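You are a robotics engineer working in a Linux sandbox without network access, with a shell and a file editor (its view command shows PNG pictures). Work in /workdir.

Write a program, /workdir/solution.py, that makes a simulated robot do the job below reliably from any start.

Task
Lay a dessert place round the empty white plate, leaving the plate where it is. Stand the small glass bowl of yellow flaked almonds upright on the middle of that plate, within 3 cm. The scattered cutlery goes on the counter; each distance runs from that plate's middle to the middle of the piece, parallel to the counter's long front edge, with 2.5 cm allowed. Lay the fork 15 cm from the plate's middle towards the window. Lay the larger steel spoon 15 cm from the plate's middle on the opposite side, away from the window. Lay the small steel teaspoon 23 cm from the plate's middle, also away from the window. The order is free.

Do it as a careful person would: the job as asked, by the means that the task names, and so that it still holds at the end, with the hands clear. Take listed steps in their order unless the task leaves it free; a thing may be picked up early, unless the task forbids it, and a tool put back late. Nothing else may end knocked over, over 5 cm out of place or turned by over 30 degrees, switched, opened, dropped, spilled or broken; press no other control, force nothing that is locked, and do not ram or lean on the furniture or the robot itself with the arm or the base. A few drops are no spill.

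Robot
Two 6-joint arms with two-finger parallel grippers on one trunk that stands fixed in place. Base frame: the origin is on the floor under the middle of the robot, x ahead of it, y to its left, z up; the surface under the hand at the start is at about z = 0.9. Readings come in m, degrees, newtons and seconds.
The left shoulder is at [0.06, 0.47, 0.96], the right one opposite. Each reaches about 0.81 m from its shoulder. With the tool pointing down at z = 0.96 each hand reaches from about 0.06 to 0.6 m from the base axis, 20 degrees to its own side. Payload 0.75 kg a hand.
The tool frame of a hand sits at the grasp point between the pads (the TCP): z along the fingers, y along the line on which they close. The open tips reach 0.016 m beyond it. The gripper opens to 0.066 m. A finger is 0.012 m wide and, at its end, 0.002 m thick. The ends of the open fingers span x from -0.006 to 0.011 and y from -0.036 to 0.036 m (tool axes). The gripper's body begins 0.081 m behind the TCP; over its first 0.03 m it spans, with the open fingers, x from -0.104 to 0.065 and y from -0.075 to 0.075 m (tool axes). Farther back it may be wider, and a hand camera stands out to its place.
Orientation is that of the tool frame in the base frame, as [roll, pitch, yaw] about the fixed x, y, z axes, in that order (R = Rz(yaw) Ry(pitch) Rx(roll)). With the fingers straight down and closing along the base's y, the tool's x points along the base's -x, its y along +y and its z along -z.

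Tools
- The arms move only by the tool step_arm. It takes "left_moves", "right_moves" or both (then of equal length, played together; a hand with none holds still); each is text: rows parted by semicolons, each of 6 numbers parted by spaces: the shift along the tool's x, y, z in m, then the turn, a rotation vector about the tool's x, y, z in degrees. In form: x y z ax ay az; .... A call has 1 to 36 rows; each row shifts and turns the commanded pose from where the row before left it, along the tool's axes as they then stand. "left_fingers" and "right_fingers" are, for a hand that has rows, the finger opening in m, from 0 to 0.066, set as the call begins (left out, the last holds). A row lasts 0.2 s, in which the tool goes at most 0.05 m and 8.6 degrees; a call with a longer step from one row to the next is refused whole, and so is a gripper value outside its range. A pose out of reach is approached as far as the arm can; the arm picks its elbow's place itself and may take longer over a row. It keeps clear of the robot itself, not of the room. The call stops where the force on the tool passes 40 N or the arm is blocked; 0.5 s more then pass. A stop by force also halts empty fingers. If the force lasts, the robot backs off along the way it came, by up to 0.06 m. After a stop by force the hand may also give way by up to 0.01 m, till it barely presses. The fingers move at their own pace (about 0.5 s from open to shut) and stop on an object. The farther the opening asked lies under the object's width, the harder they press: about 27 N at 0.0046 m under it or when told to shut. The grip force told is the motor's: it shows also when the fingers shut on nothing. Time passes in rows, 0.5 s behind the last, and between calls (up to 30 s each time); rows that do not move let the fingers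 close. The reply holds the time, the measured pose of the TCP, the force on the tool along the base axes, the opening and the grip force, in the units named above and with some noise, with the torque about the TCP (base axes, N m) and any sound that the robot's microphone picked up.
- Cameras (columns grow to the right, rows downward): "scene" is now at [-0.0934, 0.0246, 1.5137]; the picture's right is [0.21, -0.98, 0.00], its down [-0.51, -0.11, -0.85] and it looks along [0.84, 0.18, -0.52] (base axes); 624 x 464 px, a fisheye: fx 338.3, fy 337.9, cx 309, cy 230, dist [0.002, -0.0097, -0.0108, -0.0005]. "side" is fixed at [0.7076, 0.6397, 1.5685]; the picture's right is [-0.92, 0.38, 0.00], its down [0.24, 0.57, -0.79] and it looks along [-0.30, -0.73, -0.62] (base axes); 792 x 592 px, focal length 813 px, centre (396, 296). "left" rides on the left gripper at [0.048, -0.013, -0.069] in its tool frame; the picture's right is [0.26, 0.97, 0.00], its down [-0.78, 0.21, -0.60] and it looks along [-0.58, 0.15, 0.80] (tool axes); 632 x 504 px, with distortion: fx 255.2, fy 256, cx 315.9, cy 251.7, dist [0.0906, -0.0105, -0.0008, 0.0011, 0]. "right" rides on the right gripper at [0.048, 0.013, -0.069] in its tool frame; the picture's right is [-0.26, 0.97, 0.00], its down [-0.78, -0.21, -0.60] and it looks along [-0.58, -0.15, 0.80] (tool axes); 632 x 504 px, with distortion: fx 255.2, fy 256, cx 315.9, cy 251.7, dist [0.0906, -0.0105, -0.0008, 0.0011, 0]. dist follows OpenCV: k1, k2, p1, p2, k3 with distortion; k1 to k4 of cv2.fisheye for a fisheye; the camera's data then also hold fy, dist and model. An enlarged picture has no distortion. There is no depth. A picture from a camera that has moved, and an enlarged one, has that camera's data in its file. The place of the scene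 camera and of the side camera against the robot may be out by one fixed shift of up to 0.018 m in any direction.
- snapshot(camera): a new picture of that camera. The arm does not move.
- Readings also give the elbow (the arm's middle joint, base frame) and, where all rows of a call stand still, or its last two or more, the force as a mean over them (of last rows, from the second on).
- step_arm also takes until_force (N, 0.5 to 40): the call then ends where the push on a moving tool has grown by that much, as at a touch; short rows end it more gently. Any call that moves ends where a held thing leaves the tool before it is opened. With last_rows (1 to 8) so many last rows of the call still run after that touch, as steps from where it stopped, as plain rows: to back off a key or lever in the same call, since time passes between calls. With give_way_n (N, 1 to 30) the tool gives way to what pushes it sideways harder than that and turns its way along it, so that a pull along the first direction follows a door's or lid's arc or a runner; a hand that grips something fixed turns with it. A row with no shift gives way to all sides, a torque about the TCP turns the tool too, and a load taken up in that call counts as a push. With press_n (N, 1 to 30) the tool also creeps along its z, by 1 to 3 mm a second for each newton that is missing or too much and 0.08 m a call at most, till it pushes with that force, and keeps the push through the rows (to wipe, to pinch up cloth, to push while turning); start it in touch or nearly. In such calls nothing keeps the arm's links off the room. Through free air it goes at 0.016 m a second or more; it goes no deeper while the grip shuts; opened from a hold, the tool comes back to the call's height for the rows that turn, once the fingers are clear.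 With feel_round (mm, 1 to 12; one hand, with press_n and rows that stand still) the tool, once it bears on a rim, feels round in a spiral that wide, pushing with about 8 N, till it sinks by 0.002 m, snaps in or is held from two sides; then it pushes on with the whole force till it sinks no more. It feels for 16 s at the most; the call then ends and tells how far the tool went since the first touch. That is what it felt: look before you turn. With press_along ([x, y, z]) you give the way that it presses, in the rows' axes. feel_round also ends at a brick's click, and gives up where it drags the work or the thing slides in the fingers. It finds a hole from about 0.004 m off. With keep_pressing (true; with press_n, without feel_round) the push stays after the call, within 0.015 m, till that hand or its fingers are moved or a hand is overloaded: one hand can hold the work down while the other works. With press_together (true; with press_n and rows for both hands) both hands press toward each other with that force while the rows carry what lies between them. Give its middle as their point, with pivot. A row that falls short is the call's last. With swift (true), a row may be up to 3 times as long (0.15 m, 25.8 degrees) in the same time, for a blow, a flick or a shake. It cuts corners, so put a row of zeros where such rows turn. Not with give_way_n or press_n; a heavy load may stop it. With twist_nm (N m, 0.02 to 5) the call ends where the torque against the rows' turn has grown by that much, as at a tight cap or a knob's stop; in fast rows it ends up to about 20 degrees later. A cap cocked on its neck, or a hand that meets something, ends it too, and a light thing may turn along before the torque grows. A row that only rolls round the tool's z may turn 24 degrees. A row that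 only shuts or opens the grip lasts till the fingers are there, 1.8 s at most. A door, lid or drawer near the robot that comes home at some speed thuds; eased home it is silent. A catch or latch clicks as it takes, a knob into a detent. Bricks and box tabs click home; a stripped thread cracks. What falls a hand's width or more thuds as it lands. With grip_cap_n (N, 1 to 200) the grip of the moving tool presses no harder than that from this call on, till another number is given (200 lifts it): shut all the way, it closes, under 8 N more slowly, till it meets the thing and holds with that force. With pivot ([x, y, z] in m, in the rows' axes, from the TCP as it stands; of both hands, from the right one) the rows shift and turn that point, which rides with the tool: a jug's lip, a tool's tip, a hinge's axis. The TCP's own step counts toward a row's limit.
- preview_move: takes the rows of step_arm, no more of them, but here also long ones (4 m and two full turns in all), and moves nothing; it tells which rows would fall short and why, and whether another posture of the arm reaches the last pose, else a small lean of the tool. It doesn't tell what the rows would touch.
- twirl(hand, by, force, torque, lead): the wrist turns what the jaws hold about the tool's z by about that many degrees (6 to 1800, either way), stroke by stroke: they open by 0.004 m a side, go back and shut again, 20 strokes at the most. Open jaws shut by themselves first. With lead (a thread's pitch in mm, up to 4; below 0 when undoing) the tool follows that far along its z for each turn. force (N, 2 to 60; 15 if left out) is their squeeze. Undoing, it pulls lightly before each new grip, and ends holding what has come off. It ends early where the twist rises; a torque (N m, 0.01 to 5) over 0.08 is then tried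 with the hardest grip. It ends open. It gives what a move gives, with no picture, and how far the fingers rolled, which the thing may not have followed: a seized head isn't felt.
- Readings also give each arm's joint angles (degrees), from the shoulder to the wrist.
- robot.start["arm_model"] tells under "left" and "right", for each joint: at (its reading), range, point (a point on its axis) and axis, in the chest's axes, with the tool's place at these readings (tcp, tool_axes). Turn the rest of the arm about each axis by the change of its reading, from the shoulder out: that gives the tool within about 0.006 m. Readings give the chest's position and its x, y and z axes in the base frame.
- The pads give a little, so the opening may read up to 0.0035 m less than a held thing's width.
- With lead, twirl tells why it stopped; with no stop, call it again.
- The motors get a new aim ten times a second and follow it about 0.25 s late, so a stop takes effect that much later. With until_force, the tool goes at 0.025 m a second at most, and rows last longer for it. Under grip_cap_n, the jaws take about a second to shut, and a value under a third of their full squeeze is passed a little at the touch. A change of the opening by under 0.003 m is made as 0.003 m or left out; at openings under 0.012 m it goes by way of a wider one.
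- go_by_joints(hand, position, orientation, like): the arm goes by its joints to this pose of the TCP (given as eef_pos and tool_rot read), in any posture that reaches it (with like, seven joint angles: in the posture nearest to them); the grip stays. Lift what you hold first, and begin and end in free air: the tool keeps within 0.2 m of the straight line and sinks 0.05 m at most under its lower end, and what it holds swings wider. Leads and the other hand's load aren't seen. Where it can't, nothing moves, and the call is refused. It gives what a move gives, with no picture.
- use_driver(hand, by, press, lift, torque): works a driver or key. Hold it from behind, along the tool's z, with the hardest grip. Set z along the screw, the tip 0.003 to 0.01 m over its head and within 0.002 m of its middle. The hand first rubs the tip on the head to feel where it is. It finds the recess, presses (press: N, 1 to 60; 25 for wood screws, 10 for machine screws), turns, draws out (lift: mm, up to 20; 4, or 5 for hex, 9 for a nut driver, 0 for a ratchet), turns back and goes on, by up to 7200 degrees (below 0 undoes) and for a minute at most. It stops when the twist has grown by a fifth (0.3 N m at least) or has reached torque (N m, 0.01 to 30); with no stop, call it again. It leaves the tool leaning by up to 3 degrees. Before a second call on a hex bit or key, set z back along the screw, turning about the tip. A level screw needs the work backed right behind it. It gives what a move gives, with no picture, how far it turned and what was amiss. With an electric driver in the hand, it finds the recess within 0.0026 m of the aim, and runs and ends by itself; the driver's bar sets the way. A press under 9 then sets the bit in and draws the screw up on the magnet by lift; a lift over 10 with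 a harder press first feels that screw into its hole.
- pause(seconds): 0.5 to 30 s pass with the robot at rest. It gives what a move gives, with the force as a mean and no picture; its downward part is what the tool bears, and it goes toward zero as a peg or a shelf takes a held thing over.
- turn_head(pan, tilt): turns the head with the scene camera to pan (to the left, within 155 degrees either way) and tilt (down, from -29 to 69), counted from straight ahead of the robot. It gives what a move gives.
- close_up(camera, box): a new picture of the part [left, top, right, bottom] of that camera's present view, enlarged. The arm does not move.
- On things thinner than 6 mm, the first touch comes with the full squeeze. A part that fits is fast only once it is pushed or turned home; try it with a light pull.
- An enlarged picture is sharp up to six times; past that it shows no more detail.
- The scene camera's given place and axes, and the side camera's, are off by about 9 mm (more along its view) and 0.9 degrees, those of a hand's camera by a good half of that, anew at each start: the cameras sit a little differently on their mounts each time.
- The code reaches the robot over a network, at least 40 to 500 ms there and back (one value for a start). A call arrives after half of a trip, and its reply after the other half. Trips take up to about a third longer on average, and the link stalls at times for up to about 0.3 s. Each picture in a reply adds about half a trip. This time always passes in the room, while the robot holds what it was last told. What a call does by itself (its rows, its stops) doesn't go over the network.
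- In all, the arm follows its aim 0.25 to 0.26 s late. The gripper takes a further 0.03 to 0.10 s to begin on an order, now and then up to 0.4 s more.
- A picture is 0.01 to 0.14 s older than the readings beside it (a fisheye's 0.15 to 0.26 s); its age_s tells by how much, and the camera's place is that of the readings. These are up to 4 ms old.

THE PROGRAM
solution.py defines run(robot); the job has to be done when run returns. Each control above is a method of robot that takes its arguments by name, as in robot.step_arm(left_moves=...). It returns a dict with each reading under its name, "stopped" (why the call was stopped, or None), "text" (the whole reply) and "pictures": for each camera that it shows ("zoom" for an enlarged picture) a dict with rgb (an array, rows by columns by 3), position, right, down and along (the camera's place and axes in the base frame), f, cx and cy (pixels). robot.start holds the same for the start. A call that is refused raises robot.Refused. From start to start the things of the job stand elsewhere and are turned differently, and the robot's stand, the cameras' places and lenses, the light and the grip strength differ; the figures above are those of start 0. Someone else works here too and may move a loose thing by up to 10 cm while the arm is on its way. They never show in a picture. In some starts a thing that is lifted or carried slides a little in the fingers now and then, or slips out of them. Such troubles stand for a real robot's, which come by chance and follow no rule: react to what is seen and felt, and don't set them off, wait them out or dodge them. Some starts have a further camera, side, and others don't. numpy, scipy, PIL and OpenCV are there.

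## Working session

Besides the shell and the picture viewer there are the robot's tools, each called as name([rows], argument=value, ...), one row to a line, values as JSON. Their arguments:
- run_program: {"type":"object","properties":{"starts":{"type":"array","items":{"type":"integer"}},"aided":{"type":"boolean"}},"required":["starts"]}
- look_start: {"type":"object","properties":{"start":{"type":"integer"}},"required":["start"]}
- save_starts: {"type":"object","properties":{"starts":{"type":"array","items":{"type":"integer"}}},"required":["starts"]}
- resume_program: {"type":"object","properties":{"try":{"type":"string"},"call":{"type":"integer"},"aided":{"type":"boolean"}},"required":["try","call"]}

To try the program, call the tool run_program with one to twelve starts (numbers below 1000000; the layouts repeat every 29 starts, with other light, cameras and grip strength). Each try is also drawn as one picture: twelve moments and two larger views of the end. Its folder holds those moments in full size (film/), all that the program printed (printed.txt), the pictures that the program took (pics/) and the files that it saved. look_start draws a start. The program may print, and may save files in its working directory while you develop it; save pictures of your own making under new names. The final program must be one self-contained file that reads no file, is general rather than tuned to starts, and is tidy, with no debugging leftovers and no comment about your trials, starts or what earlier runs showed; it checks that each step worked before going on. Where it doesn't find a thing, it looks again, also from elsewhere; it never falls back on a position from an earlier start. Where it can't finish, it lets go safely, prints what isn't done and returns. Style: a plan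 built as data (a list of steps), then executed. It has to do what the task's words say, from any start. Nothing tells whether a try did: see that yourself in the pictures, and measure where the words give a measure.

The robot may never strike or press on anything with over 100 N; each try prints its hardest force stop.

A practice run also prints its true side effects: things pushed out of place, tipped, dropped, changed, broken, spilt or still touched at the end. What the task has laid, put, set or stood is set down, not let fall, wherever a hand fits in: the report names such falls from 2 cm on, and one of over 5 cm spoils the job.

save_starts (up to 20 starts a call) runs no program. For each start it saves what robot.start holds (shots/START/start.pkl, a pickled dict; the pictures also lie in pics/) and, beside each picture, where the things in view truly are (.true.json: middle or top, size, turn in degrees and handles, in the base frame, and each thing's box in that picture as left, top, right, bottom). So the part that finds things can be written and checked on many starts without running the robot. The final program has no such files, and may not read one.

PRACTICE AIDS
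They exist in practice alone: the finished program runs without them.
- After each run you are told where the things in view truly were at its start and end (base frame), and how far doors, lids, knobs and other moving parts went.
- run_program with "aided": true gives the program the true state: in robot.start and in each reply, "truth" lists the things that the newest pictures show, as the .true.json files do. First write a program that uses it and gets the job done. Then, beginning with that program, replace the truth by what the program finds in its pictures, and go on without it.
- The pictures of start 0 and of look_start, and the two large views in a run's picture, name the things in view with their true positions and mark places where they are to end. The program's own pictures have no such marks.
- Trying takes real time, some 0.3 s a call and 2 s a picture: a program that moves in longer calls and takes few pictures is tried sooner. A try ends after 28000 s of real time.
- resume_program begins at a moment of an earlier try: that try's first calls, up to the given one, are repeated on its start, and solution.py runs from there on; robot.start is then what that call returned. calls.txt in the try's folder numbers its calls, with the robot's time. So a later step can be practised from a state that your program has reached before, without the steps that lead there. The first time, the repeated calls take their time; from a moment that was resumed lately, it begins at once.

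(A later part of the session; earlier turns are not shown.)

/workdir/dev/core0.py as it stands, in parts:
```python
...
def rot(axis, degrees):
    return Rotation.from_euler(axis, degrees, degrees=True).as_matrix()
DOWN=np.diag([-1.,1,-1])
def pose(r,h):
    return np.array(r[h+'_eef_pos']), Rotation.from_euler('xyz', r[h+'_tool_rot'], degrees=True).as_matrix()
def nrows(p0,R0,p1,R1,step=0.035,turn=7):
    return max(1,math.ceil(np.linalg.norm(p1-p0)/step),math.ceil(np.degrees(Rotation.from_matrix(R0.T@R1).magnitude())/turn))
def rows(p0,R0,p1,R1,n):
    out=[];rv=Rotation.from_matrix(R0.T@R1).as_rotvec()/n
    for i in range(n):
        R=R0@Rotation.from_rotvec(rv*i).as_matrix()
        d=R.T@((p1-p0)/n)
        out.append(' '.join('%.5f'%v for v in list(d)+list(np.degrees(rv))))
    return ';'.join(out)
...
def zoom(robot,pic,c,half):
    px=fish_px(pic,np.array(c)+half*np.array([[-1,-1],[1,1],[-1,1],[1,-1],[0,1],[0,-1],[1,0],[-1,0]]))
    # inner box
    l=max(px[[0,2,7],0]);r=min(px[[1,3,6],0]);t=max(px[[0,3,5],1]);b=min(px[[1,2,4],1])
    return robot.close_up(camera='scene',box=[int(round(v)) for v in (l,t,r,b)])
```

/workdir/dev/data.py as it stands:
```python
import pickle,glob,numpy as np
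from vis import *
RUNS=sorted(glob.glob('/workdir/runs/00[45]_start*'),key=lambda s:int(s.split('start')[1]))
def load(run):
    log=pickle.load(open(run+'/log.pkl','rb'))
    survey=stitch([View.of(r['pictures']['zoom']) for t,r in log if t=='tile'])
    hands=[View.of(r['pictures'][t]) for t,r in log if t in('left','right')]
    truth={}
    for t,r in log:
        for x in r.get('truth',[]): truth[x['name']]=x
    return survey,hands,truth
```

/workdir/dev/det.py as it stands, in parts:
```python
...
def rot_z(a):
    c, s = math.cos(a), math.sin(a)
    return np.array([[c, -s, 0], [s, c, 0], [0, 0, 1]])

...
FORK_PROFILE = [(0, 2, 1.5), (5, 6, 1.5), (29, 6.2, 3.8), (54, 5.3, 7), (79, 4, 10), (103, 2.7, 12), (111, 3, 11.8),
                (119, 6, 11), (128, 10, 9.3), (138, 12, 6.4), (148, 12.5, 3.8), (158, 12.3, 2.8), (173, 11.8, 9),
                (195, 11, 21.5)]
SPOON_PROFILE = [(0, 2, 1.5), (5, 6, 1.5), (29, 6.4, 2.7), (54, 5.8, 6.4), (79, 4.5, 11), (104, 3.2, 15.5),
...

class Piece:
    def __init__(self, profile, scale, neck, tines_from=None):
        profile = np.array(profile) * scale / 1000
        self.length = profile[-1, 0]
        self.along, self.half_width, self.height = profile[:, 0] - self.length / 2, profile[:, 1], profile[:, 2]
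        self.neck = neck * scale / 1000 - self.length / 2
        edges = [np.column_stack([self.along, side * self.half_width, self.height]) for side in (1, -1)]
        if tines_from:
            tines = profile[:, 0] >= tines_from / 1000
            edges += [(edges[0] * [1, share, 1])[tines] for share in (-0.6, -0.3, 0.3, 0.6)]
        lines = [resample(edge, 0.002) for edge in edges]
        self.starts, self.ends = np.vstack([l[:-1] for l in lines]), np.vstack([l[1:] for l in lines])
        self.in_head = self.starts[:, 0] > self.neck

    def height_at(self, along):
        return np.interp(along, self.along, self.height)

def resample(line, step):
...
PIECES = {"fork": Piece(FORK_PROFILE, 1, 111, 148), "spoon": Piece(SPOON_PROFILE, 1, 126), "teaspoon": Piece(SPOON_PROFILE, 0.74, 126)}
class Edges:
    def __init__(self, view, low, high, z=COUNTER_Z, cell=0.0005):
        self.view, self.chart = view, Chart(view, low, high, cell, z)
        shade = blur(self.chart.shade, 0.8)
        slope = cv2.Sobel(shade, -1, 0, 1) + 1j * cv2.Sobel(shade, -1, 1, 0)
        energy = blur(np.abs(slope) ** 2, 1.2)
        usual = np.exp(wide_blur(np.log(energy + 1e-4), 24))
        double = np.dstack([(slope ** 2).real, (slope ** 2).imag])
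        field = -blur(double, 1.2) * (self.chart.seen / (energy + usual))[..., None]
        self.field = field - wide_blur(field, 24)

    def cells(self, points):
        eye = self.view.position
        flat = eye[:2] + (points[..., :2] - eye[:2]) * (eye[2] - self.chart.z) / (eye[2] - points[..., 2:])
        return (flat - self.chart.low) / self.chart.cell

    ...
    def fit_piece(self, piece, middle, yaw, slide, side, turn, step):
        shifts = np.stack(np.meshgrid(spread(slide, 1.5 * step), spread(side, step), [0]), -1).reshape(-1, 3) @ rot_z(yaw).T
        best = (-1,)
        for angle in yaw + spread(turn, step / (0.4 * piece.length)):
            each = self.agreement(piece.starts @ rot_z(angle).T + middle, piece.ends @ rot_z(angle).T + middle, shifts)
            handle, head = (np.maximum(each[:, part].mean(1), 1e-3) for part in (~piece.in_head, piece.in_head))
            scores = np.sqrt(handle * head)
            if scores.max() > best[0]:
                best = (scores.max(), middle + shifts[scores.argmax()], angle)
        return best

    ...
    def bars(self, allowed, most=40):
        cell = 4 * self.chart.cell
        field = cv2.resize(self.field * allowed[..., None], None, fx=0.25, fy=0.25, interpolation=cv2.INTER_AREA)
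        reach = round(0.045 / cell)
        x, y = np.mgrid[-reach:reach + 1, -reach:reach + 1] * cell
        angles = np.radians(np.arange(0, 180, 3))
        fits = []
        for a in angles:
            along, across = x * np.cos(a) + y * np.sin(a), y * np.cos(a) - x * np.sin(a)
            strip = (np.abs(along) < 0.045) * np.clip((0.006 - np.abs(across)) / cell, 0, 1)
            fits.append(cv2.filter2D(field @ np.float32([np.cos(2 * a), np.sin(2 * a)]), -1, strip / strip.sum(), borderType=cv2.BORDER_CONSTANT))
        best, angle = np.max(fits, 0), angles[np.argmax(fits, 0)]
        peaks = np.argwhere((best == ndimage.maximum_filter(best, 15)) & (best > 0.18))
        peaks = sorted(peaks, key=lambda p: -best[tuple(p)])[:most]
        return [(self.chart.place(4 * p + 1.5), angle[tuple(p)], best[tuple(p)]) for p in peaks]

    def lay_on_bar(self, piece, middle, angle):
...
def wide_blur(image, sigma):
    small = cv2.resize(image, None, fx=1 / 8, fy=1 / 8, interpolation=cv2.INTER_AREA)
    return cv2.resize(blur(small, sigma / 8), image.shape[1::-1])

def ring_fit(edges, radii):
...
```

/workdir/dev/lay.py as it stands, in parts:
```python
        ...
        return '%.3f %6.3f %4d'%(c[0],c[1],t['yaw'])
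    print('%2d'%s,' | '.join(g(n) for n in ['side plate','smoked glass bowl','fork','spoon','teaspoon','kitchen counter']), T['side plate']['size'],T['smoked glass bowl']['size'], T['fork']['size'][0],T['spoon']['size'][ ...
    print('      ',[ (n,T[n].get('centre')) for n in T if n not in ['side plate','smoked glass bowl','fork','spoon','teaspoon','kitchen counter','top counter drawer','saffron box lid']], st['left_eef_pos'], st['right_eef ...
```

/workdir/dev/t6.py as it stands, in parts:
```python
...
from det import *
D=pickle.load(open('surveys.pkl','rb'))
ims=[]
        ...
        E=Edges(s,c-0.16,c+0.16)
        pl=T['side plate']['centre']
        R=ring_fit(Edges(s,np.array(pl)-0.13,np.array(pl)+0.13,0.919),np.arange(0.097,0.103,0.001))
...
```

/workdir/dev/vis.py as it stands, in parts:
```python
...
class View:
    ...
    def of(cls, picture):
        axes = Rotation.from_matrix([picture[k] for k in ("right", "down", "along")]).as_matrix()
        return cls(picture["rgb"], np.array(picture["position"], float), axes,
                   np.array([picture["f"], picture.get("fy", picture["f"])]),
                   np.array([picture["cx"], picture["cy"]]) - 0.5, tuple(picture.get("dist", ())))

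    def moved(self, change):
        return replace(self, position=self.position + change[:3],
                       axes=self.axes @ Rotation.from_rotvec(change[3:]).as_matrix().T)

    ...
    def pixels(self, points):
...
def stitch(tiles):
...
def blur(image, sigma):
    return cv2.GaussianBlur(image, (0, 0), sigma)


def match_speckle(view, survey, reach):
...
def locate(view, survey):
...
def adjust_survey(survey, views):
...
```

View /workdir/dev/v.png

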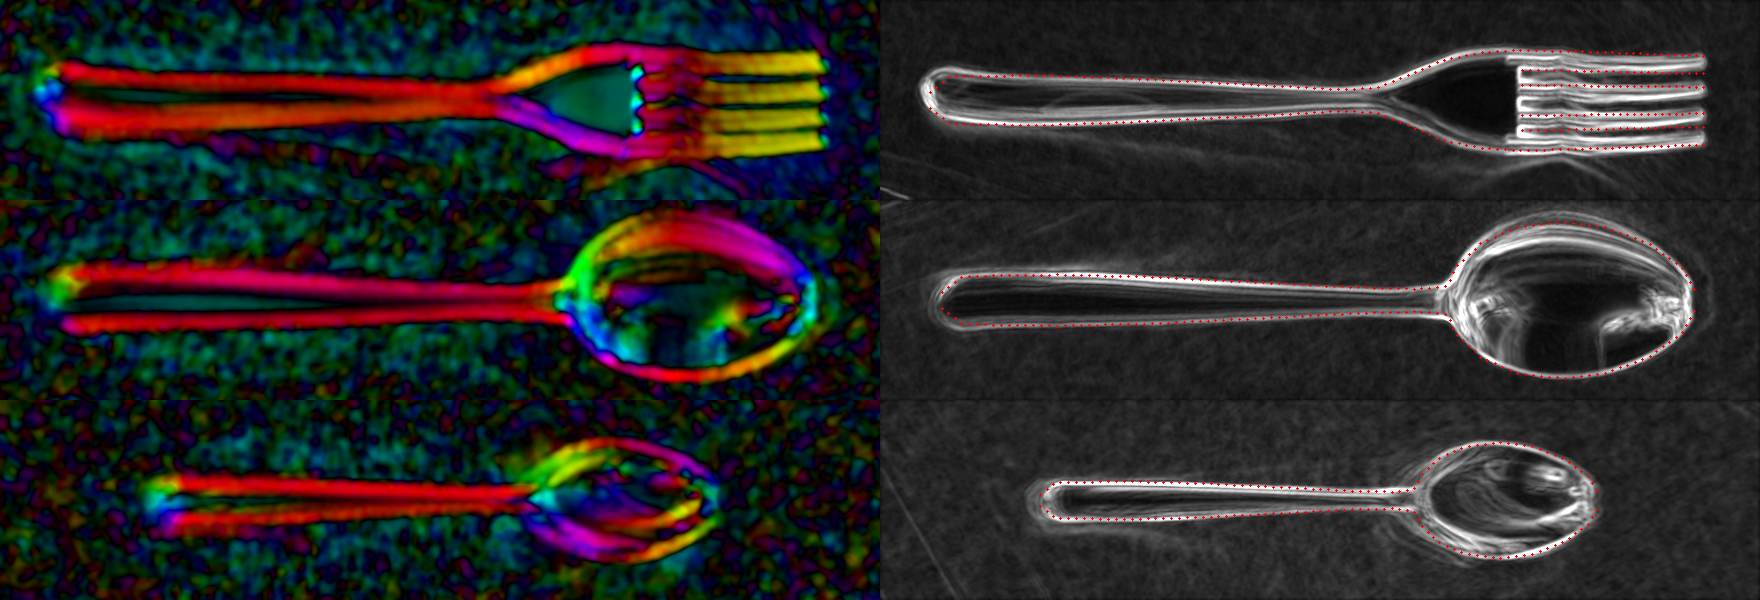

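```bash
cd /workdir/dev; python3 - <<'E'
s=open('det.py').read()
s=s.replace("class Piece:","PAR=dict(eps=1,sur=24,s0=0.8,s1=1.2,parts=1,hp=0)\nclass Piece:")
s=s.replace("for share in (-0.6, -0.3, 0.3, 0.6)]","for share in (-0.3, 0.3)]")
s=s.replace("(148, 12.5, 3.8), (158, 12.3, 2.8), (173, 11.8, 9),\n                (195, 11, 21.5)]","(148, 12.2, 3.8), (156, 11.5, 3), (163, 11.2, 4.3), (173, 11, 9),\n                (195, 10.3, 21.5)]")
s=s.replace("        self.in_head = self.starts[:, 0] > self.neck\n","""        self.in_head = self.starts[:, 0] > self.neck
        x, y = (self.starts + self.ends).T[:2] / 2
        part = 2 * np.digitize(x, [(self.neck - self.length / 2) / 2, self.neck, (self.neck + self.length / 2) / 2]) + (y > 0)
        self.parts = np.float32(np.eye(8)[part] / np.bincount(part))
""")
s=s.replace("shade = blur(self.chart.shade, 0.8)","shade = blur(self.chart.shade, PAR['s0'])\n        if PAR['hp']: shade=shade-0.8*blur(shade,PAR['hp'])").replace("** 2, 1.2)","** 2, PAR['s1'])").replace("blur(double, 1.2)","blur(double, PAR['s1'])").replace("(energy + usual)","(energy + PAR['eps']*usual)").replace("wide_blur(field, 24)","wide_blur(field, PAR['sur'])")
s=s.replace("            scores = np.sqrt(handle * head)\n","            scores = np.sqrt(handle * head)\n            if PAR['parts']: scores = np.exp(np.log(np.maximum(each @ piece.parts, 0) + 0.03).mean(1))\n")
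s=s.replace("(best > 0.18)","(best > 0.08)")
open('det.py','w').write(s)
E
cat > t7.py <<'E'
from data import *
from det import *
import det,time,sys
cv2.setNumThreads(1)
D=pickle.load(open('surveys.pkl','rb'))
def ev(**kw):
    det.PAR.update(dict(eps=1,sur=24,s0=0.8,s1=1.2,parts=1,hp=0)); det.PAR.update(kw)
    tr={n:[] for n in PIECES}; fa={n:[] for n in PIECES}; cross={n:[] for n in PIECES}; rank=[]
    for st,(s,h,T) in D.items():
        lo,hi=(0.15,-0.7),(0.85,0.55)
        E=Edges(s,lo,hi); P=E.chart.points
        allowed=(P[...,0]>T['kitchen counter']['top'][0]-0.432)&(np.linalg.norm(P[...,:2]-T['side plate']['centre'][:2]-[0.02,0],axis=-1)>0.115) if 0 else (P[...,0]>T['kitchen counter']['top'][0]-0.432)
        B=E.bars(allowed.astype('f'),40)
        C={n:np.array(T[n]['centre'][:2]) for n in PIECES}
        for n,p in PIECES.items():
            R=[E.lay_on_bar(p,m,a) for m,a,_ in B]
            ok=[(r[0],k) for k,r in enumerate(R) if np.linalg.norm(r[1][:2]-C[n])<0.016]+[(0,99)]
            tr[n].append(max(ok)[0]); rank.append(min(k for sc,k in ok if sc>=0.9*max(ok)[0]))
            fa[n].append(max(r[0] for r in R if min(np.linalg.norm(r[1][:2]-c) for c in C.values())>0.08))
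            for m in PIECES:
                if m!=n: cross[m].append((st,max([0]+[r[0] for r in R if np.linalg.norm(r[1][:2]-C[m])<0.08])))
    ids=list(D)
    print(kw,' '.join('%s T%.2f/%.2f F%.2f/%.2f X%.2f'%(n[:3],min(tr[n]),np.median(tr[n]),max(fa[n]),np.median(fa[n]),max(c/max(tr[n][ids.index(st)],1e-3) for st,c in cross[n])) for n in PIECES),'rank',sorted(rank)[-3:],flush=True)
for kw in eval(sys.argv[1]): ev(**kw)
E
export OMP_NUM_THREADS=1 OPENBLAS_NUM_THREADS=1
python3 t7.py "[{},dict(eps=3),dict(eps=3,sur=48),dict(eps=8,sur=48)]" & python3 t7.py "[dict(sur=48),dict(eps=3,sur=48,hp=2),dict(eps=3,sur=48,hp=2,s0=0.5),dict(eps=3,sur=48,s1=1.8,hp=2)]"; wait
```

```text
{} for T0.31/0.52 F0.24/0.22 X0.91 spo T0.42/0.54 F0.31/0.24 X0.89 tea T0.37/0.46 F0.35/0.30 X0.67 rank [18, 29, 39]
{'sur': 48} for T0.56/0.65 F0.30/0.29 X0.72 spo T0.51/0.61 F0.34/0.29 X0.89 tea T0.42/0.53 F0.43/0.34 X0.67 rank [17, 25, 30]
{'eps': 3} for T0.21/0.43 F0.19/0.18 X1.08 spo T0.00/0.42 F0.24/0.20 X0.91 tea T0.28/0.36 F0.28/0.24 X0.69 rank [29, 34, 99]
{'eps': 3, 'sur': 48, 'hp': 2} for T0.50/0.56 F0.24/0.21 X0.65 spo T0.42/0.53 F0.25/0.21 X0.83 tea T0.36/0.50 F0.32/0.26 X0.65 rank [19, 20, 23]
{'eps': 3, 'sur': 48, 'hp': 2, 's0': 0.5} for T0.52/0.58 F0.24/0.21 X0.63 spo T0.44/0.54 F0.25/0.21 X0.80 tea T0.38/0.52 F0.34/0.27 X0.62 rank [15, 17, 21]
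{'eps': 3, 'sur': 48} for T0.42/0.54 F0.24/0.22 X0.67 spo T0.36/0.50 F0.26/0.23 X0.89 tea T0.31/0.41 F0.33/0.27 X0.70 rank [30, 34, 35]
{'eps': 3, 'sur': 48, 's1': 1.8, 'hp': 2} for T0.46/0.54 F0.23/0.20 X0.67 spo T0.40/0.50 F0.24/0.21 X0.80 tea T0.34/0.46 F0.34/0.26 X0.71 rank [19, 21, 24]
{'eps': 8, 'sur': 48} for T0.28/0.39 F0.17/0.16 X0.69 spo T0.24/0.37 F0.18/0.17 X0.91 tea T0.23/0.29 F0.25/0.20 X0.70 rank [32, 35, 36]
```

```bash
cd /workdir/dev; export OMP_NUM_THREADS=1 OPENBLAS_NUM_THREADS=1
python3 t7.py "[dict(eps=2,sur=64,hp=1.5,s0=0.4),dict(eps=2,sur=48,hp=1.5,s0=0.4,s1=0.9),dict(eps=1,sur=48,hp=1.2,s0=0.4,s1=1.2)]" & 
cat > t8.py <<'E'
from data import *
from det import *
import det
det.PAR.update(eps=2,sur=48,hp=1.5,s0=0.4)
np.set_printoptions(precision=2,suppress=True,linewidth=200)
D=pickle.load(open('surveys.pkl','rb'))
for st,(s,h,T) in D.items():
    E=Edges(s,(0.15,-0.7),(0.85,0.55)); P=E.chart.points
    B=E.bars((P[...,0]>T['kitchen counter']['top'][0]-0.432).astype('f'),40)
    C={n:np.array(T[n]['centre'][:2]) for n in PIECES}
    clut=np.linalg.norm(blur(E.field,3),axis=2).astype('f')
    o=[]
    for n,p in PIECES.items():
        R=[E.lay_on_bar(p,m,a) for m,a,_ in B]
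        def cl(r):
            pts=np.vstack([p.starts+np.sign(p.starts[:,1:2])*[0,d,0] for d in (0.006,0.01,0.015,0.02)])@rot_z(r[2]).T+r[1]
            return cv2.remap(clut,E.cells(pts).astype('f')[None,:,::-1].copy(),None,cv2.INTER_LINEAR).mean()
        ok=max([r for r in R if np.linalg.norm(r[1][:2]-C[n])<0.016],key=lambda r:r[0])
        bad=max([r for r in R if min(np.linalg.norm(r[1][:2]-c) for c in C.values())>0.08],key=lambda r:r[0]-cl(r))
        o.append('%s %.2f c%.2f | %.2f c%.2f %s'%(n[:3],ok[0],cl(ok),bad[0],cl(bad),bad[1][:2]))
    print(st,' ; '.join(o))
E
python3 t8.py; wait
```

```text
{'eps': 2, 'sur': 64, 'hp': 1.5, 's0': 0.4} for T0.62/0.66 F0.27/0.24 X0.63 spo T0.52/0.61 F0.27/0.24 X0.78 tea T0.44/0.58 F0.37/0.31 X0.61 rank [9, 14, 23]
0 for 0.63 c0.15 | 0.22 c0.16 [ 0.71 -0.42] ; spo 0.54 c0.10 | 0.23 c0.12 [0.58 0.19] ; tea 0.57 c0.10 | 0.31 c0.17 [ 0.73 -0.42]
1 for 0.66 c0.17 | 0.25 c0.16 [ 0.75 -0.42] ; spo 0.60 c0.11 | 0.25 c0.17 [ 0.71 -0.53] ; tea 0.59 c0.12 | 0.27 c0.15 [ 0.69 -0.6 ]
2 for 0.71 c0.15 | 0.20 c0.12 [0.7  0.11] ; spo 0.63 c0.09 | 0.16 c0.11 [0.6  0.17] ; tea 0.64 c0.09 | 0.19 c0.09 [0.51 0.06]
3 for 0.61 c0.14 | 0.22 c0.15 [ 0.77 -0.46] ; spo 0.57 c0.10 | 0.19 c0.12 [0.49 0.34] ; tea 0.57 c0.11 | 0.35 c0.19 [ 0.73 -0.31]
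4 for 0.58 c0.15 | 0.18 c0.11 [0.63 0.24] ; spo 0.50 c0.11 | 0.27 c0.19 [ 0.74 -0.6 ] ; tea 0.62 c0.11 | 0.25 c0.13 [ 0.67 -0.65]
5 for 0.59 c0.15 | 0.22 c0.12 [ 0.77 -0.57] ; spo 0.54 c0.10 | 0.18 c0.11 [0.47 0.02] ; tea 0.59 c0.10 | 0.26 c0.13 [ 0.67 -0.61]
6 for 0.67 c0.16 | 0.17 c0.11 [0.64 0.12] ; spo 0.68 c0.10 | 0.20 c0.14 [ 0.74 -0.65] ; tea 0.43 c0.09 | 0.21 c0.11 [0.49 0.1 ]
8 for 0.62 c0.14 | 0.22 c0.11 [ 0.78 -0.56] ; spo 0.50 c0.10 | 0.18 c0.12 [0.57 0.19] ; tea 0.48 c0.10 | 0.29 c0.17 [ 0.72 -0.41]
10 for 0.71 c0.17 | 0.21 c0.12 [ 0.78 -0.56] ; spo 0.71 c0.11 | 0.23 c0.15 [ 0.72 -0.41] ; tea 0.51 c0.11 | 0.32 c0.17 [ 0.72 -0.41]
12 for 0.58 c0.15 | 0.20 c0.12 [ 0.78 -0.51] ; spo 0.62 c0.10 | 0.22 c0.15 [ 0.72 -0.36] ; tea 0.51 c0.09 | 0.33 c0.16 [ 0.73 -0.36]
14 for 0.69 c0.15 | 0.15 c0.06 [0.62 0.53] ; spo 0.63 c0.10 | 0.21 c0.09 [0.66 0.53] ; tea 0.60 c0.10 | 0.24 c0.07 [0.66 0.53]
19 for 0.59 c0.13 | 0.24 c0.15 [ 0.72 -0.48] ; spo 0.53 c0.09 | 0.23 c0.16 [ 0.72 -0.48] ; tea 0.54 c0.09 | 0.21 c0.11 [0.64 0.15]
20 for 0.63 c0.16 | 0.19 c0.13 [0.75 0.42] ; spo 0.58 c0.11 | 0.21 c0.12 [0.66 0.02] ; tea 0.46 c0.11 | 0.23 c0.12 [ 0.53 -0.13]
22 for 0.70 c0.15 | 0.20 c0.11 [ 0.78 -0.55] ; spo 0.62 c0.09 | 0.17 c0.10 [0.55 0.06] ; tea 0.67 c0.09 | 0.29 c0.16 [ 0.71 -0.41]
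{'eps': 2, 'sur': 48, 'hp': 1.5, 's0': 0.4, 's1': 0.9} for T0.59/0.63 F0.25/0.23 X0.63 spo T0.50/0.59 F0.28/0.23 X0.79 tea T0.44/0.58 F0.34/0.29 X0.59 rank [6, 13, 20]
{'eps': 1, 'sur': 48, 'hp': 1.2, 's0': 0.4, 's1': 1.2} for T0.64/0.68 F0.28/0.25 X0.67 spo T0.57/0.65 F0.31/0.26 X0.79 tea T0.48/0.61 F0.37/0.32 X0.62 rank [4, 10, 21]
```

```bash
cd /workdir/dev
cat > t9.py <<'E'
from data import *
from det import *
D=pickle.load(open('surveys.pkl','rb'))
ims=[]
for st in (3,4,1):
    s,h,T=D[st]; c=np.array(T['smoked glass bowl']['centre'])
    import det; det.PAR.update(eps=1,sur=48,hp=1.2,s0=0.4,s1=1.0)
    R=ring_fit(Edges(s,c-0.1,c+0.1,0.952),np.arange(0.051,0.058,0.0005)); print(R[0]); c=R[0][1].copy(); c[2]=0.9
    p=s.pixels(c+[0,0,0.027]); k=4; o=(p-[150,140]).astype(int)
    im=cv2.resize(s.rgb[o[1]+40:o[1]+240,o[0]+50:o[0]+250],None,fx=3,fy=3,interpolation=cv2.INTER_CUBIC)
    for z,r in ((0.052,0.0545),(0.04,0.0515),(0.028,0.047),(0.016,0.040),(0.007,0.031),(0,0.022)):
        a=np.linspace(0,2*np.pi,50); q=(s.pixels(c+np.column_stack([r*np.cos(a),r*np.sin(a),z+0*a]))-o-[50,40]+0.5)*3
        for x in q: cv2.circle(im,(int(x[0]),int(x[1])),1,(255,0,0),-1)
    ims.append(im)
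cv2.imwrite('v.png',np.hstack(ims)[...,::-1])
E
python3 t9.py
cd ..; (cat dev/vis.py; sed 1d dev/det.py; cat dev/core0.py) > dev/base.py; cat dev/base.py > solution.py; cat >> solution.py <<'E'
PAR.update(eps=1,sur=48,hp=1.2,s0=0.4,s1=1.0)
np.set_printoptions(precision=1,suppress=True,linewidth=200)
def run(robot):
    r=robot.start
    aim={h:pose(r,h) for h in('left','right')}
    last=[r]
    def go(h,p,R,n=None,**kw):
        n=n or nrows(*aim[h],p,R,0.025,5)
        last[0]=robot.step_arm(**{h+'_moves':rows(*aim[h],p,R,n)},**kw); aim[h]=(np.array(p),R); return last[0]
    go('left',np.array([.28,.44,1.16]),rot('z',-35)@DOWN); go('right',np.array([.28,-.47,1.16]),rot('z',25)@DOWN)
    robot.turn_head(pan=-5,tilt=44)
    pic=robot.snapshot(camera='scene')['pictures']['scene']
    hands=[View.of(robot.snapshot(camera=h)['pictures'][h]) for h in('left','right')]
    tiles=[View.of(zoom(robot,pic,(u,v),0.19)['pictures']['zoom']) for v,us in ((0.19,(-.72,-.36,0,.36,.72)),(-0.16,(-.54,-.18,.18,.54))) for u in us]
    S=stitch(tiles); S=S.moved(adjust_survey(S,hands)[0][:6])
    def look(h,tag):
        r=last[0]; p,R=pose(r,h)
        v=View.of(robot.snapshot(camera=h)['pictures'][h]); f=locate(v,S)
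        s='%-8s cmd %s read %s rot-cmd %s F %s w %.1f stop %s'%(tag,aim[h][0]*1000,p*1000,Rotation.from_matrix(R@aim[h][1].T).as_rotvec(degrees=True),r[h+'_ft_force'],1000*r[h+'_gripper_width'],r['stopped'])
        if f is None: print(s,'no fix'); return None
        c=f[0]; Rc=Rotation.from_rotvec(c[3:]).as_matrix(); pt=v.position+c[:3]+Rc@(p-v.position)
        print(s,'| true-read',(pt-p)*1000,np.degrees(c[3:]),len(f[1][0]))
        return pt,Rc@R
    for h,xy,R in (('right',(0.42,-0.42),DOWN),('right',(0.53,-0.09),rot('y',-28)@DOWN)):
        T=np.array([*xy,1.0])
        go(h,T,R,**{h+'_fingers':0.03})
        for k in range(2):
            pt,Rt=look(h,'hover')
            go(h,aim[h][0]+T-pt,R@Rt.T@aim[h][1])
        look(h,'hover')
        go(h,aim[h][0]-[0,0,0.06],aim[h][1]); look(h,'low')
        for k in range(7):
            r=go(h,aim[h][0]-[0,0,0.005],aim[h][1]); look(h,'down')
            if r['stopped']: break
        for k in range(4):
            go(h,aim[h][0]+[0,0,0.005],aim[h][1]); look(h,'up')
        go(h,aim[h][0]+[0,0,0.01],aim[h][1]); look(h,'up')
        t=last[0]['time']; r=go(h,aim[h][0],aim[h][1],n=2,press_n=2,press_along=list(aim[h][1].T@[0,0,-1.])); print(r['time']-t,[l for l in r['text'].split('\n') if ':' not in l or not l.startswith(('left','right','chest','head','time'))]); look(h,'press')
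        go(h,aim[h][0],aim[h][1],**{h+'_fingers':0.0}); look(h,'shut')
        go(h,aim[h][0]+[0,0,0.02],aim[h][1],**{h+'_fingers':0.03}); look(h,'up')
        r=go(h,aim[h][0]-[0,0,0.035],aim[h][1],n=10,until_force=6); look(h,'until'); print(r['text'][:150])
        go(h,aim[h][0]+[0,0,0.1],aim[h][1]); look(h,'up')
        aim[h]=(pose(last[0],h)[0],aim[h][1])
E
```

```text
(np.float32(0.69183147), array([ 0.68525, -0.10975,  0.952  ]), np.float64(0.055))
(np.float32(0.66757405), array([ 0.68625, -0.26075,  0.952  ]), np.float64(0.055))
(np.float32(0.6794708), array([ 0.69925, -0.20875,  0.952  ]), np.float64(0.055))
```

View /workdir/dev/v.png

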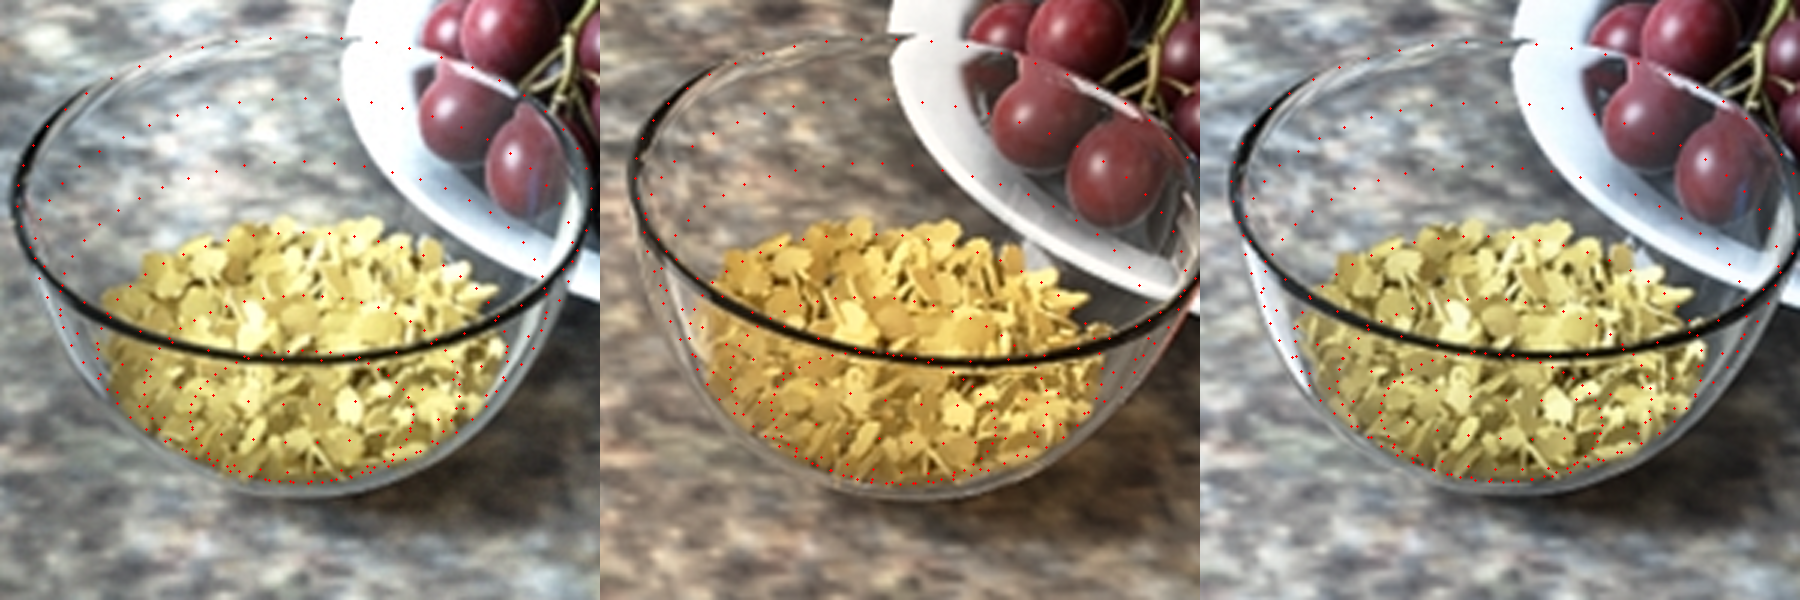

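run_program(starts=[1])

```text
start 1: the program ran to its end; ended at 62 s after 99 calls; force stops 0; side effects: none; picture: runs/006_start1/film.png
truly, at the start (base frame, m): smoked glass bowl middle [0.689, -0.208, 0.926], turned -90.0 degrees; side plate middle [0.547, 0.1, 0.91], turned -90.0 degrees; fork middle [0.305, 0.177, 0.911], turned -75.0 degrees; kitchen counter top [0.685, -0.4, 0.9], turned -90.0 degrees; spoon middle [0.318, -0.15, 0.909], turned 70.0 degrees; teaspoon middle [0.545, -0.321, 0.907], turned -30.0 degrees; whisk middle [0.575, -0.73, 0.927], turned 86.0 degrees; wooden spoon middle [0.517, -0.97, 0.908], turned 92.0 degrees
truly, at the end (base frame, m): smoked glass bowl middle [0.689, -0.208, 0.926], turned -90.0 degrees; side plate middle [0.547, 0.1, 0.91], turned -90.0 degrees; fork middle [0.305, 0.177, 0.911], turned -75.0 degrees; kitchen counter top [0.685, -0.4, 0.9], turned -90.0 degrees; spoon middle [0.318, -0.15, 0.909], turned 70.0 degrees; teaspoon middle [0.545, -0.321, 0.907], turned -30.0 degrees; grape middle [0.729, -0.262, 0.927], turned -90.0 degrees; saffron box lid middle [0.697, -0.299, 0.93], turned -92.0 degrees; grape middle [0.746, -0.251, 0.929], turned -90.0 degrees; saffron box middle [0.696, -0.298, 0.925], turned -92.0 degrees; grape middle [0.735, -0.284, 0.933], turned -90.0 degrees; grape middle [0.731, -0.281, 0.914], turned -90.0 degrees; grape middle [0.767, -0.261, 0.935], turned -90.0 degrees; grape middle [0.754, -0.273, 0.914], turned -90.0 degrees; grape middle [0.766, -0.258, 0.916], turned -90.0 degrees; grape middle [0.758, -0.284, 0.933], turned -90.0 degrees
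truly, parts that move: top counter drawer slides from 0 (shut) to 475 (open) mm: 0 at the start, 0 to 0 on the way, 0 at the end; second counter drawer slides from 0 (shut) to 475 (open) mm: 0 at the start, 0 to 0 on the way, 0 at the end
one | true-read [-6.2 12.6  6.8] [ 2.8 -3.6 -3. ] 54
down     cmd [ 535.  -102.   892.5] read [ 536.7 -102.9  913.1] rot-cmd [-0.9 -0.9  0.3] F [8.4, 11.4, 18.7] w 30.6 stop None | true-read [-6.5 12.8  6.9] [ 2.9 -3.6 -2.9] 54
down     cmd [ 535.  -102.   887.5] read [ 536.8 -102.8  913.1] rot-cmd [-0.7 -1.1  0.3] F [4.9, 8.8, 20.8] w 30.9 stop None | true-read [-6.8 12.9  6.7] [ 2.9 -3.6 -2.9] 53
up       cmd [ 535.  -102.   892.5] read [ 536.7 -102.9  913.2] rot-cmd [-0.8 -1.1  0.3] F [-7.8, -4.2, 11.1] w 30.6 stop None | true-read [-6.8 12.8  6.6] [ 2.9 -3.6 -2.9] 54
up       cmd [ 535.  -102.   897.5] read [ 536.4 -103.2  913.3] rot-cmd [-1.  -1.   0.5] F [-14.5, -11.6, 2.9] w 30.0 stop None | true-read [-6.4 12.8  6.4] [ 2.9 -3.5 -3. ] 62
up       cmd [ 535.  -102.   902.5] read [ 535.9 -103.6  913.2] rot-cmd [-1.1 -0.6  0.3] F [-17.6, -16.3, -0.7] w 29.8 stop None | true-read [-5.9 12.5  6.4] [ 2.8 -3.6 -3. ] 58
up       cmd [ 535.  -102.   907.5] read [ 534.4 -104.3  914.2] rot-cmd [-1.4  0.1  0.2] F [-21.0, -18.9, -2.6] w 30.0 stop None | true-read [-5.8 12.1  6.5] [ 2.8 -3.7 -2.9] 59
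up       cmd [ 535.  -102.   917.5] read [ 534.3 -104.4  920.3] rot-cmd [-1.6  0.4  0.1] F [-18.7, -17.6, -4.8] w 30.0 stop None | true-read [-5.8 12.1  6.4] [ 2.8 -3.9 -3. ] 77
1.1999999999999957 []
press    cmd [ 535.  -102.   917.5] read [ 534.7 -104.   920.8] rot-cmd [-1.5  0.3  0.1] F [-4.8, -3.2, 3.7] w 30.0 stop None | true-read [-5.5 12.1  6.5] [ 2.8 -3.9 -3. ] 86
shut     cmd [ 535.  -102.   917.5] read [ 535.5 -103.2  920.4] rot-cmd [-1.2  0.1  0.2] F [8.0, 8.9, 4.6] w 0.0 stop None | true-read [-5.8 12.2  6.6] [ 2.8 -3.8 -3.1] 81
up       cmd [ 535.  -102.   937.5] read [ 534.  -104.5  931.5] rot-cmd [-2.   0.9  0.2] F [-15.3, -13.5, -6.6] w 30.0 stop None | true-read [-5.6 11.7  6. ] [ 2.7 -4.  -3.2] 110
until    cmd [ 535.  -102.   902.5] read [ 534.3 -104.1  931.7] rot-cmd [-1.8  0.8  0.2] F [-11.7, -10.9, -5.3] w 30.0 stop stopped in row 4 (right hand): the force on the tool changed by as much as was asked; the commanded pose now lies on the row's line, as far along as the tool got | true-read [-5.5 11.8  6.7] [ 2.7 -4.  -3.2] 124
time: 60.1
left_eef_pos: [0.2789, 0.4433, 1.1575]
left_tool_rot: [-178.8, 0.2, 145.0]
left_ft_force: [-0.6, 0.4, -1.4]
left_torque: [-0.03, -0.04, -0.
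up       cmd [ 535.  -102.  1002.5] read [ 536. -103. 1036.] rot-cmd [-1.8  0.6 -0.2] F [-15.5, -15.1, -6.8] w 30.0 stop None | true-read [-1.8 12.6 25.2] [ 5.  -6.2 -4.6] 146
```

```bash
cd /workdir; cut -c1-190 runs/006_start1/printed.txt | grep -v '^left_' | sed 's/stop None//; s/  */ /g' | head -36
```

```text
hover cmd [ 420. -420. 1000.] read [ 416.3 -420.3 1000. ] rot-cmd [-0.9 0.3 0. ] F [-10.0, -2.9, -0.9] w 30.0 | true-read [ 3.3 -0.1 6.7] [-2.2 -3.9 -4.3] 126
hover cmd [ 420.4 -419.6 993.3] read [ 417.9 -418.9 991.6] rot-cmd [-1.2 -0.2 -0.2] F [-15.4, -1.1, -7.1] w 30.0 | true-read [ 3.3 -1.4 5.4] [-2.8 -3.5 -4.4] 120
hover cmd [ 419.2 -419.3 996.2] read [ 416.5 -418.3 993.1] rot-cmd [-1.2 0.4 -0. ] F [-13.6, -0.8, -7.4] w 30.0 | true-read [ 3.3 -1.5 5.6] [-2.9 -3.4 -4.5] 122
low cmd [ 419.2 -419.3 936.2] read [ 419.6 -420.8 941.4] rot-cmd [-1. -0.5 -0. ] F [2.9, 0.1, 6.4] w 30.0 | true-read [ 3.1 -1.4 6.1] [-2.7 -3.3 -4.1] 94
down cmd [ 419.2 -419.3 931.2] read [ 419.5 -420.8 935.2] rot-cmd [-1. -0.6 0.1] F [3.2, 2.0, 6.3] w 30.0 | true-read [ 3.1 -1.5 5.2] [-2.7 -3.3 -4. ] 89
down cmd [ 419.2 -419.3 926.2] read [ 419.4 -420.8 929.9] rot-cmd [-1. -0.5 -0. ] F [1.8, 0.0, 6.4] w 30.0 | true-read [ 3. -1.1 5.5] [-2.7 -3.3 -4. ] 94
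down cmd [ 419.2 -419.3 921.2] read [ 420.2 -420.6 924.7] rot-cmd [-1. -0.6 -0. ] F [2.5, 0.8, 7.6] w 30.0 | true-read [ 3.1 -1.4 5.3] [-2.7 -3.3 -4. ] 80
down cmd [ 419.2 -419.3 916.2] read [ 419.6 -420.9 920. ] rot-cmd [-1. -0.5 0.1] F [3.0, 1.9, 6.7] w 30.0 | true-read [ 3.1 -1.1 5.3] [-2.7 -3.3 -4. ] 76
down cmd [ 419.2 -419.3 911.2] read [ 419.7 -421.1 916.9] rot-cmd [-1. -0.6 -0. ] F [5.7, 0.4, 14.8] w 30.2 | true-read [ 2.7 -1.1 5.3] [-2.7 -3.3 -4. ] 82
down cmd [ 419.2 -419.3 906.2] read [ 419.8 -421.2 916.8] rot-cmd [-1. -0.9 -0. ] F [2.8, -1.0, 26.1] w 30.2 | true-read [ 2.4 -1. 5.2] [-2.6 -3.3 -4. ] 82
down cmd [ 419.2 -419.3 901.2] read [ 419.9 -421.4 916.8] rot-cmd [-0.9 -1.3 -0. ] F [0.5, 0.2, 35.8] w 30.2 | true-read [ 2.2 -0.7 5.5] [-2.6 -3.3 -4. ] 85
up cmd [ 419.2 -419.3 906.2] read [ 419.8 -421.4 916.8] rot-cmd [-0.9 -1.3 -0. ] F [-6.2, -0.2, 23.1] w 30.0 | true-read [ 2.4 -0.7 5.6] [-2.6 -3.3 -4. ] 84
up cmd [ 419.2 -419.3 911.2] read [ 419.5 -421.4 917. ] rot-cmd [-0.9 -1.2 -0. ] F [-8.2, -0.9, 8.4] w 29.9 | true-read [ 2.7 -0.9 5.4] [-2.6 -3.3 -4. ] 84
up cmd [ 419.2 -419.3 916.2] read [ 419. -421.2 917.1] rot-cmd [-1. -0.7 -0. ] F [-12.4, -3.0, -1.3] w 30.0 | true-read [ 3.1 -1.1 5.2] [-2.7 -3.3 -4. ] 81
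up cmd [ 419.2 -419.3 921.2] read [ 416.9 -421.2 918.2] rot-cmd [-1.1 0.2 0.1] F [-13.6, -0.8, -3.8] w 30.0 | true-read [ 3. -1.5 5.3] [-2.8 -3.3 -3.9] 80
up cmd [ 419.2 -419.3 931.2] read [ 415.2 -421.2 921.4] rot-cmd [-1. 1.1 0.1] F [-7.7, -0.4, -7.2] w 30.0 | true-read [ 3.1 -1.5 5.5] [-2.9 -3.3 -3.9] 85
1.1999999999999993 []
press cmd [ 419.2 -419.3 931.2] read [ 415.4 -421.3 922. ] rot-cmd [-1. 1.1 0.1] F [-2.7, -0.6, -4.0] w 30.0 | true-read [ 3.2 -1.6 5.6] [-2.9 -3.3 -4. ] 87
shut cmd [ 419.2 -419.3 931.2] read [ 415.6 -420.9 922.4] rot-cmd [-0.9 1.1 0.1] F [-8.5, -0.9, -5.7] w 0.0 | true-read [ 2.9 -1.5 5.3] [-2.8 -3.4 -3.9] 83
up cmd [ 419.2 -419.3 951.2] read [ 415.1 -420.6 934.5] rot-cmd [-0.9 2.2 0.3] F [-0.2, -0.1, -9.0] w 30.0 | true-read [ 3.4 -1.2 5. ] [-3. -3.3 -4. ] 90
until cmd [ 419.2 -419.3 916.2] read [ 418.2 -420.9 935.3] rot-cmd [-1.1 1.3 0.3] F [6.7, -0.1, 1.4] w 30.0 stop stopped in row 3 (right hand): the force on the tool changed by as muc
time: 34.2
up cmd [ 419.2 -419.3 1016.2] read [ 417.7 -419.5 1022.7] rot-cmd [-0.9 2. -0. ] F [-0.5, -0.8, -8.6] w 30.0 | true-read [ 3.4 -1.9 5.2] [-3.1 -3.4 -4.7] 148
hover cmd [ 530. -90. 1000.] read [ 530.9 -91.4 1005.8] rot-cmd [-1.5 0.5 0. ] F [-21.5, -22.8, -8.7] w 30.0 | true-read [-6.3 11.4 7.2] [ 3.2 -3.9 -3.3] 140
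hover cmd [ 535.4 -100. 987. ] read [535.8 -98.7 997.3] rot-cmd [-1. -0.5 0. ] F [-9.4, -9.1, -0.7] w 30.0 | true-read [-5.4 10.8 7.2] [ 2.9 -4.1 -3.6] 136
hover cmd [ 535. -102. 982.5] read [ 534.7 -100.6 992.9] rot-cmd [-1.2 -0.5 -0.1] F [-4.6, -3.7, 1.5] w 30.0 | true-read [-5.3 10.6 7.1] [ 2.8 -4.1 -3.6] 143
low cmd [ 535. -102. 922.5] read [ 536.3 -102.6 935.3] rot-cmd [-1. -0.2 0.3] F [4.7, 4.3, 7.1] w 30.0 | true-read [-5.7 12.2 7. ] [ 2.8 -3.8 -3.2] 117
down cmd [ 535. -102. 917.5] read [ 536.2 -103. 929.3] rot-cmd [-0.9 -0.1 0.3] F [4.3, 4.3, 6.8] w 30.0 | true-read [-5.7 12.1 6.4] [ 2.8 -3.8 -3.1] 111
down cmd [ 535. -102. 912.5] read [ 536.5 -102.6 924.5] rot-cmd [-0.9 -0.2 0.2] F [3.9, 4.5, 6.4] w 30.0 | true-read [-5.9 12.3 6.6] [ 2.8 -3.8 -3.1] 90
down cmd [ 535. -102. 907.5] read [ 536. -103.4 919.2] rot-cmd [-1. -0.1 0.1] F [5.1, 5.8, 6.6] w 30.0 | true-read [-6. 12.3 6.7] [ 2.8 -3.8 -3.1] 72
down cmd [ 535. -102. 902.5] read [ 536.4 -103.1 914.5] rot-cmd [-0.9 -0.2 0.3] F [4.4, 4.1, 6.4] w 30.0 | true-read [-5.9 12.6 6.7] [ 2.8 -3.6 -3.1] 55
down cmd [ 535. -102. 897.5] read [ 536.6 -102.9 913.1] rot-cmd [-1.1 -0.6 0.3] F [11.7, 14.1, 15.1] w 30.4 | true-read [-6.2 12.6 6.8] [ 2.8 -3.6 -3. ] 54
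down cmd [ 535. -102. 892.5] read [ 536.7 -102.9 913.1] rot-cmd [-0.9 -0.9 0.3] F [8.4, 11.4, 18.7] w 30.6 | true-read [-6.5 12.8 6.9] [ 2.9 -3.6 -2.9] 54
down cmd [ 535. -102. 887.5] read [ 536.8 -102.8 913.1] rot-cmd [-0.7 -1.1 0.3] F [4.9, 8.8, 20.8] w 30.9 | true-read [-6.8 12.9 6.7] [ 2.9 -3.6 -2.9] 53
up cmd [ 535. -102. 892.5] read [ 536.7 -102.9 913.2] rot-cmd [-0.8 -1.1 0.3] F [-7.8, -4.2, 11.1] w 30.6 | true-read [-6.8 12.8 6.6] [ 2.9 -3.6 -2.9] 54
up cmd [ 535. -102. 897.5] read [ 536.4 -103.2 913.3] rot-cmd [-1. -1. 0.5] F [-14.5, -11.6, 2.9] w 30.0 | true-read [-6.4 12.8 6.4] [ 2.9 -3.5 -3. ] 62
```

```bash
cd /workdir/dev
cat > runview.py <<'E'
import json,glob,cv2,numpy as np
from vis import *
def pic(f):
    d=json.load(open(f[:-4]+'.json')); d['rgb']=cv2.imread(f)[...,::-1].copy(); return View.of(d)
E
cat > t10.py <<'E'
from runview import *
np.set_printoptions(precision=1,suppress=True,linewidth=200)
R='../runs/006_start1/pics/'
S=stitch([pic(f) for f in sorted(glob.glob(R+'*zoom.png'))]); fs=sorted(glob.glob(R+'*right.png'))
S=S.moved(adjust_survey(S,[pic(sorted(glob.glob(R+'*left.png'))[1]),pic(fs[1])])[0][:6])
for f in fs[-3:]+fs[-21:-19]:
    v=pic(f); c,(px,P)=locate(v,S)
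    print(f,v.position*1000,c*([1000]*3+[57.3]*3),len(px),'rms',(v.moved(c).pixels(P)-px).std())
    px,P=match_speckle(v,S,0.05); print('  first',len(px),np.ptp(P,axis=0)*1000)
ims=[]
for f in (fs[-1],fs[-20],fs[-5]):
    v=pic(f); c,(px,P)=locate(v,S); im=v.rgb.copy()
    for a,b in zip(px,v.moved(c).pixels(P)): cv2.line(im,tuple(a.astype(int).tolist()),tuple(b.astype(int).tolist()),(255,0,0),2)
    ims.append(im)
cv2.imwrite('v.png',np.hstack(ims)[...,::-1])
E
python3 t10.py
```

```text
../runs/006_start1/pics/105_right.png [462.9 -93.5 976.5] [-7.9 13.8  1.5  2.7 -4.  -3.2] 110 rms 0.37005455854744496
  first 71 [111.  235.3   0. ]
../runs/006_start1/pics/107_right.png [463.2 -93.2 976.3] [-7.8 13.9  2.2  2.7 -4.  -3.2] 124 rms 0.3864742135331669
  first 67 [112.8 225.4   0. ]
../runs/006_start1/pics/109_right.png [ 464.7  -91.3 1078.6] [-5.  15.  18.3  5.  -6.2 -4.6] 146 rms 0.1511675393090324
  first 37 [141.9 290.9   0. ]
../runs/006_start1/pics/065_right.png [ 457.1  -77.  1044.3] [-7.9 13.6  3.   3.2 -3.9 -3.3] 140 rms 0.1726206021468017
  first 89 [225.8 436.2   0. ]
../runs/006_start1/pics/067_right.png [ 462.7  -88.  1038.7] [-7.4 13.5  2.5  2.9 -4.1 -3.6] 136 rms 0.1650868607547989
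  first 86 [269.7 398.2   0. ]
```

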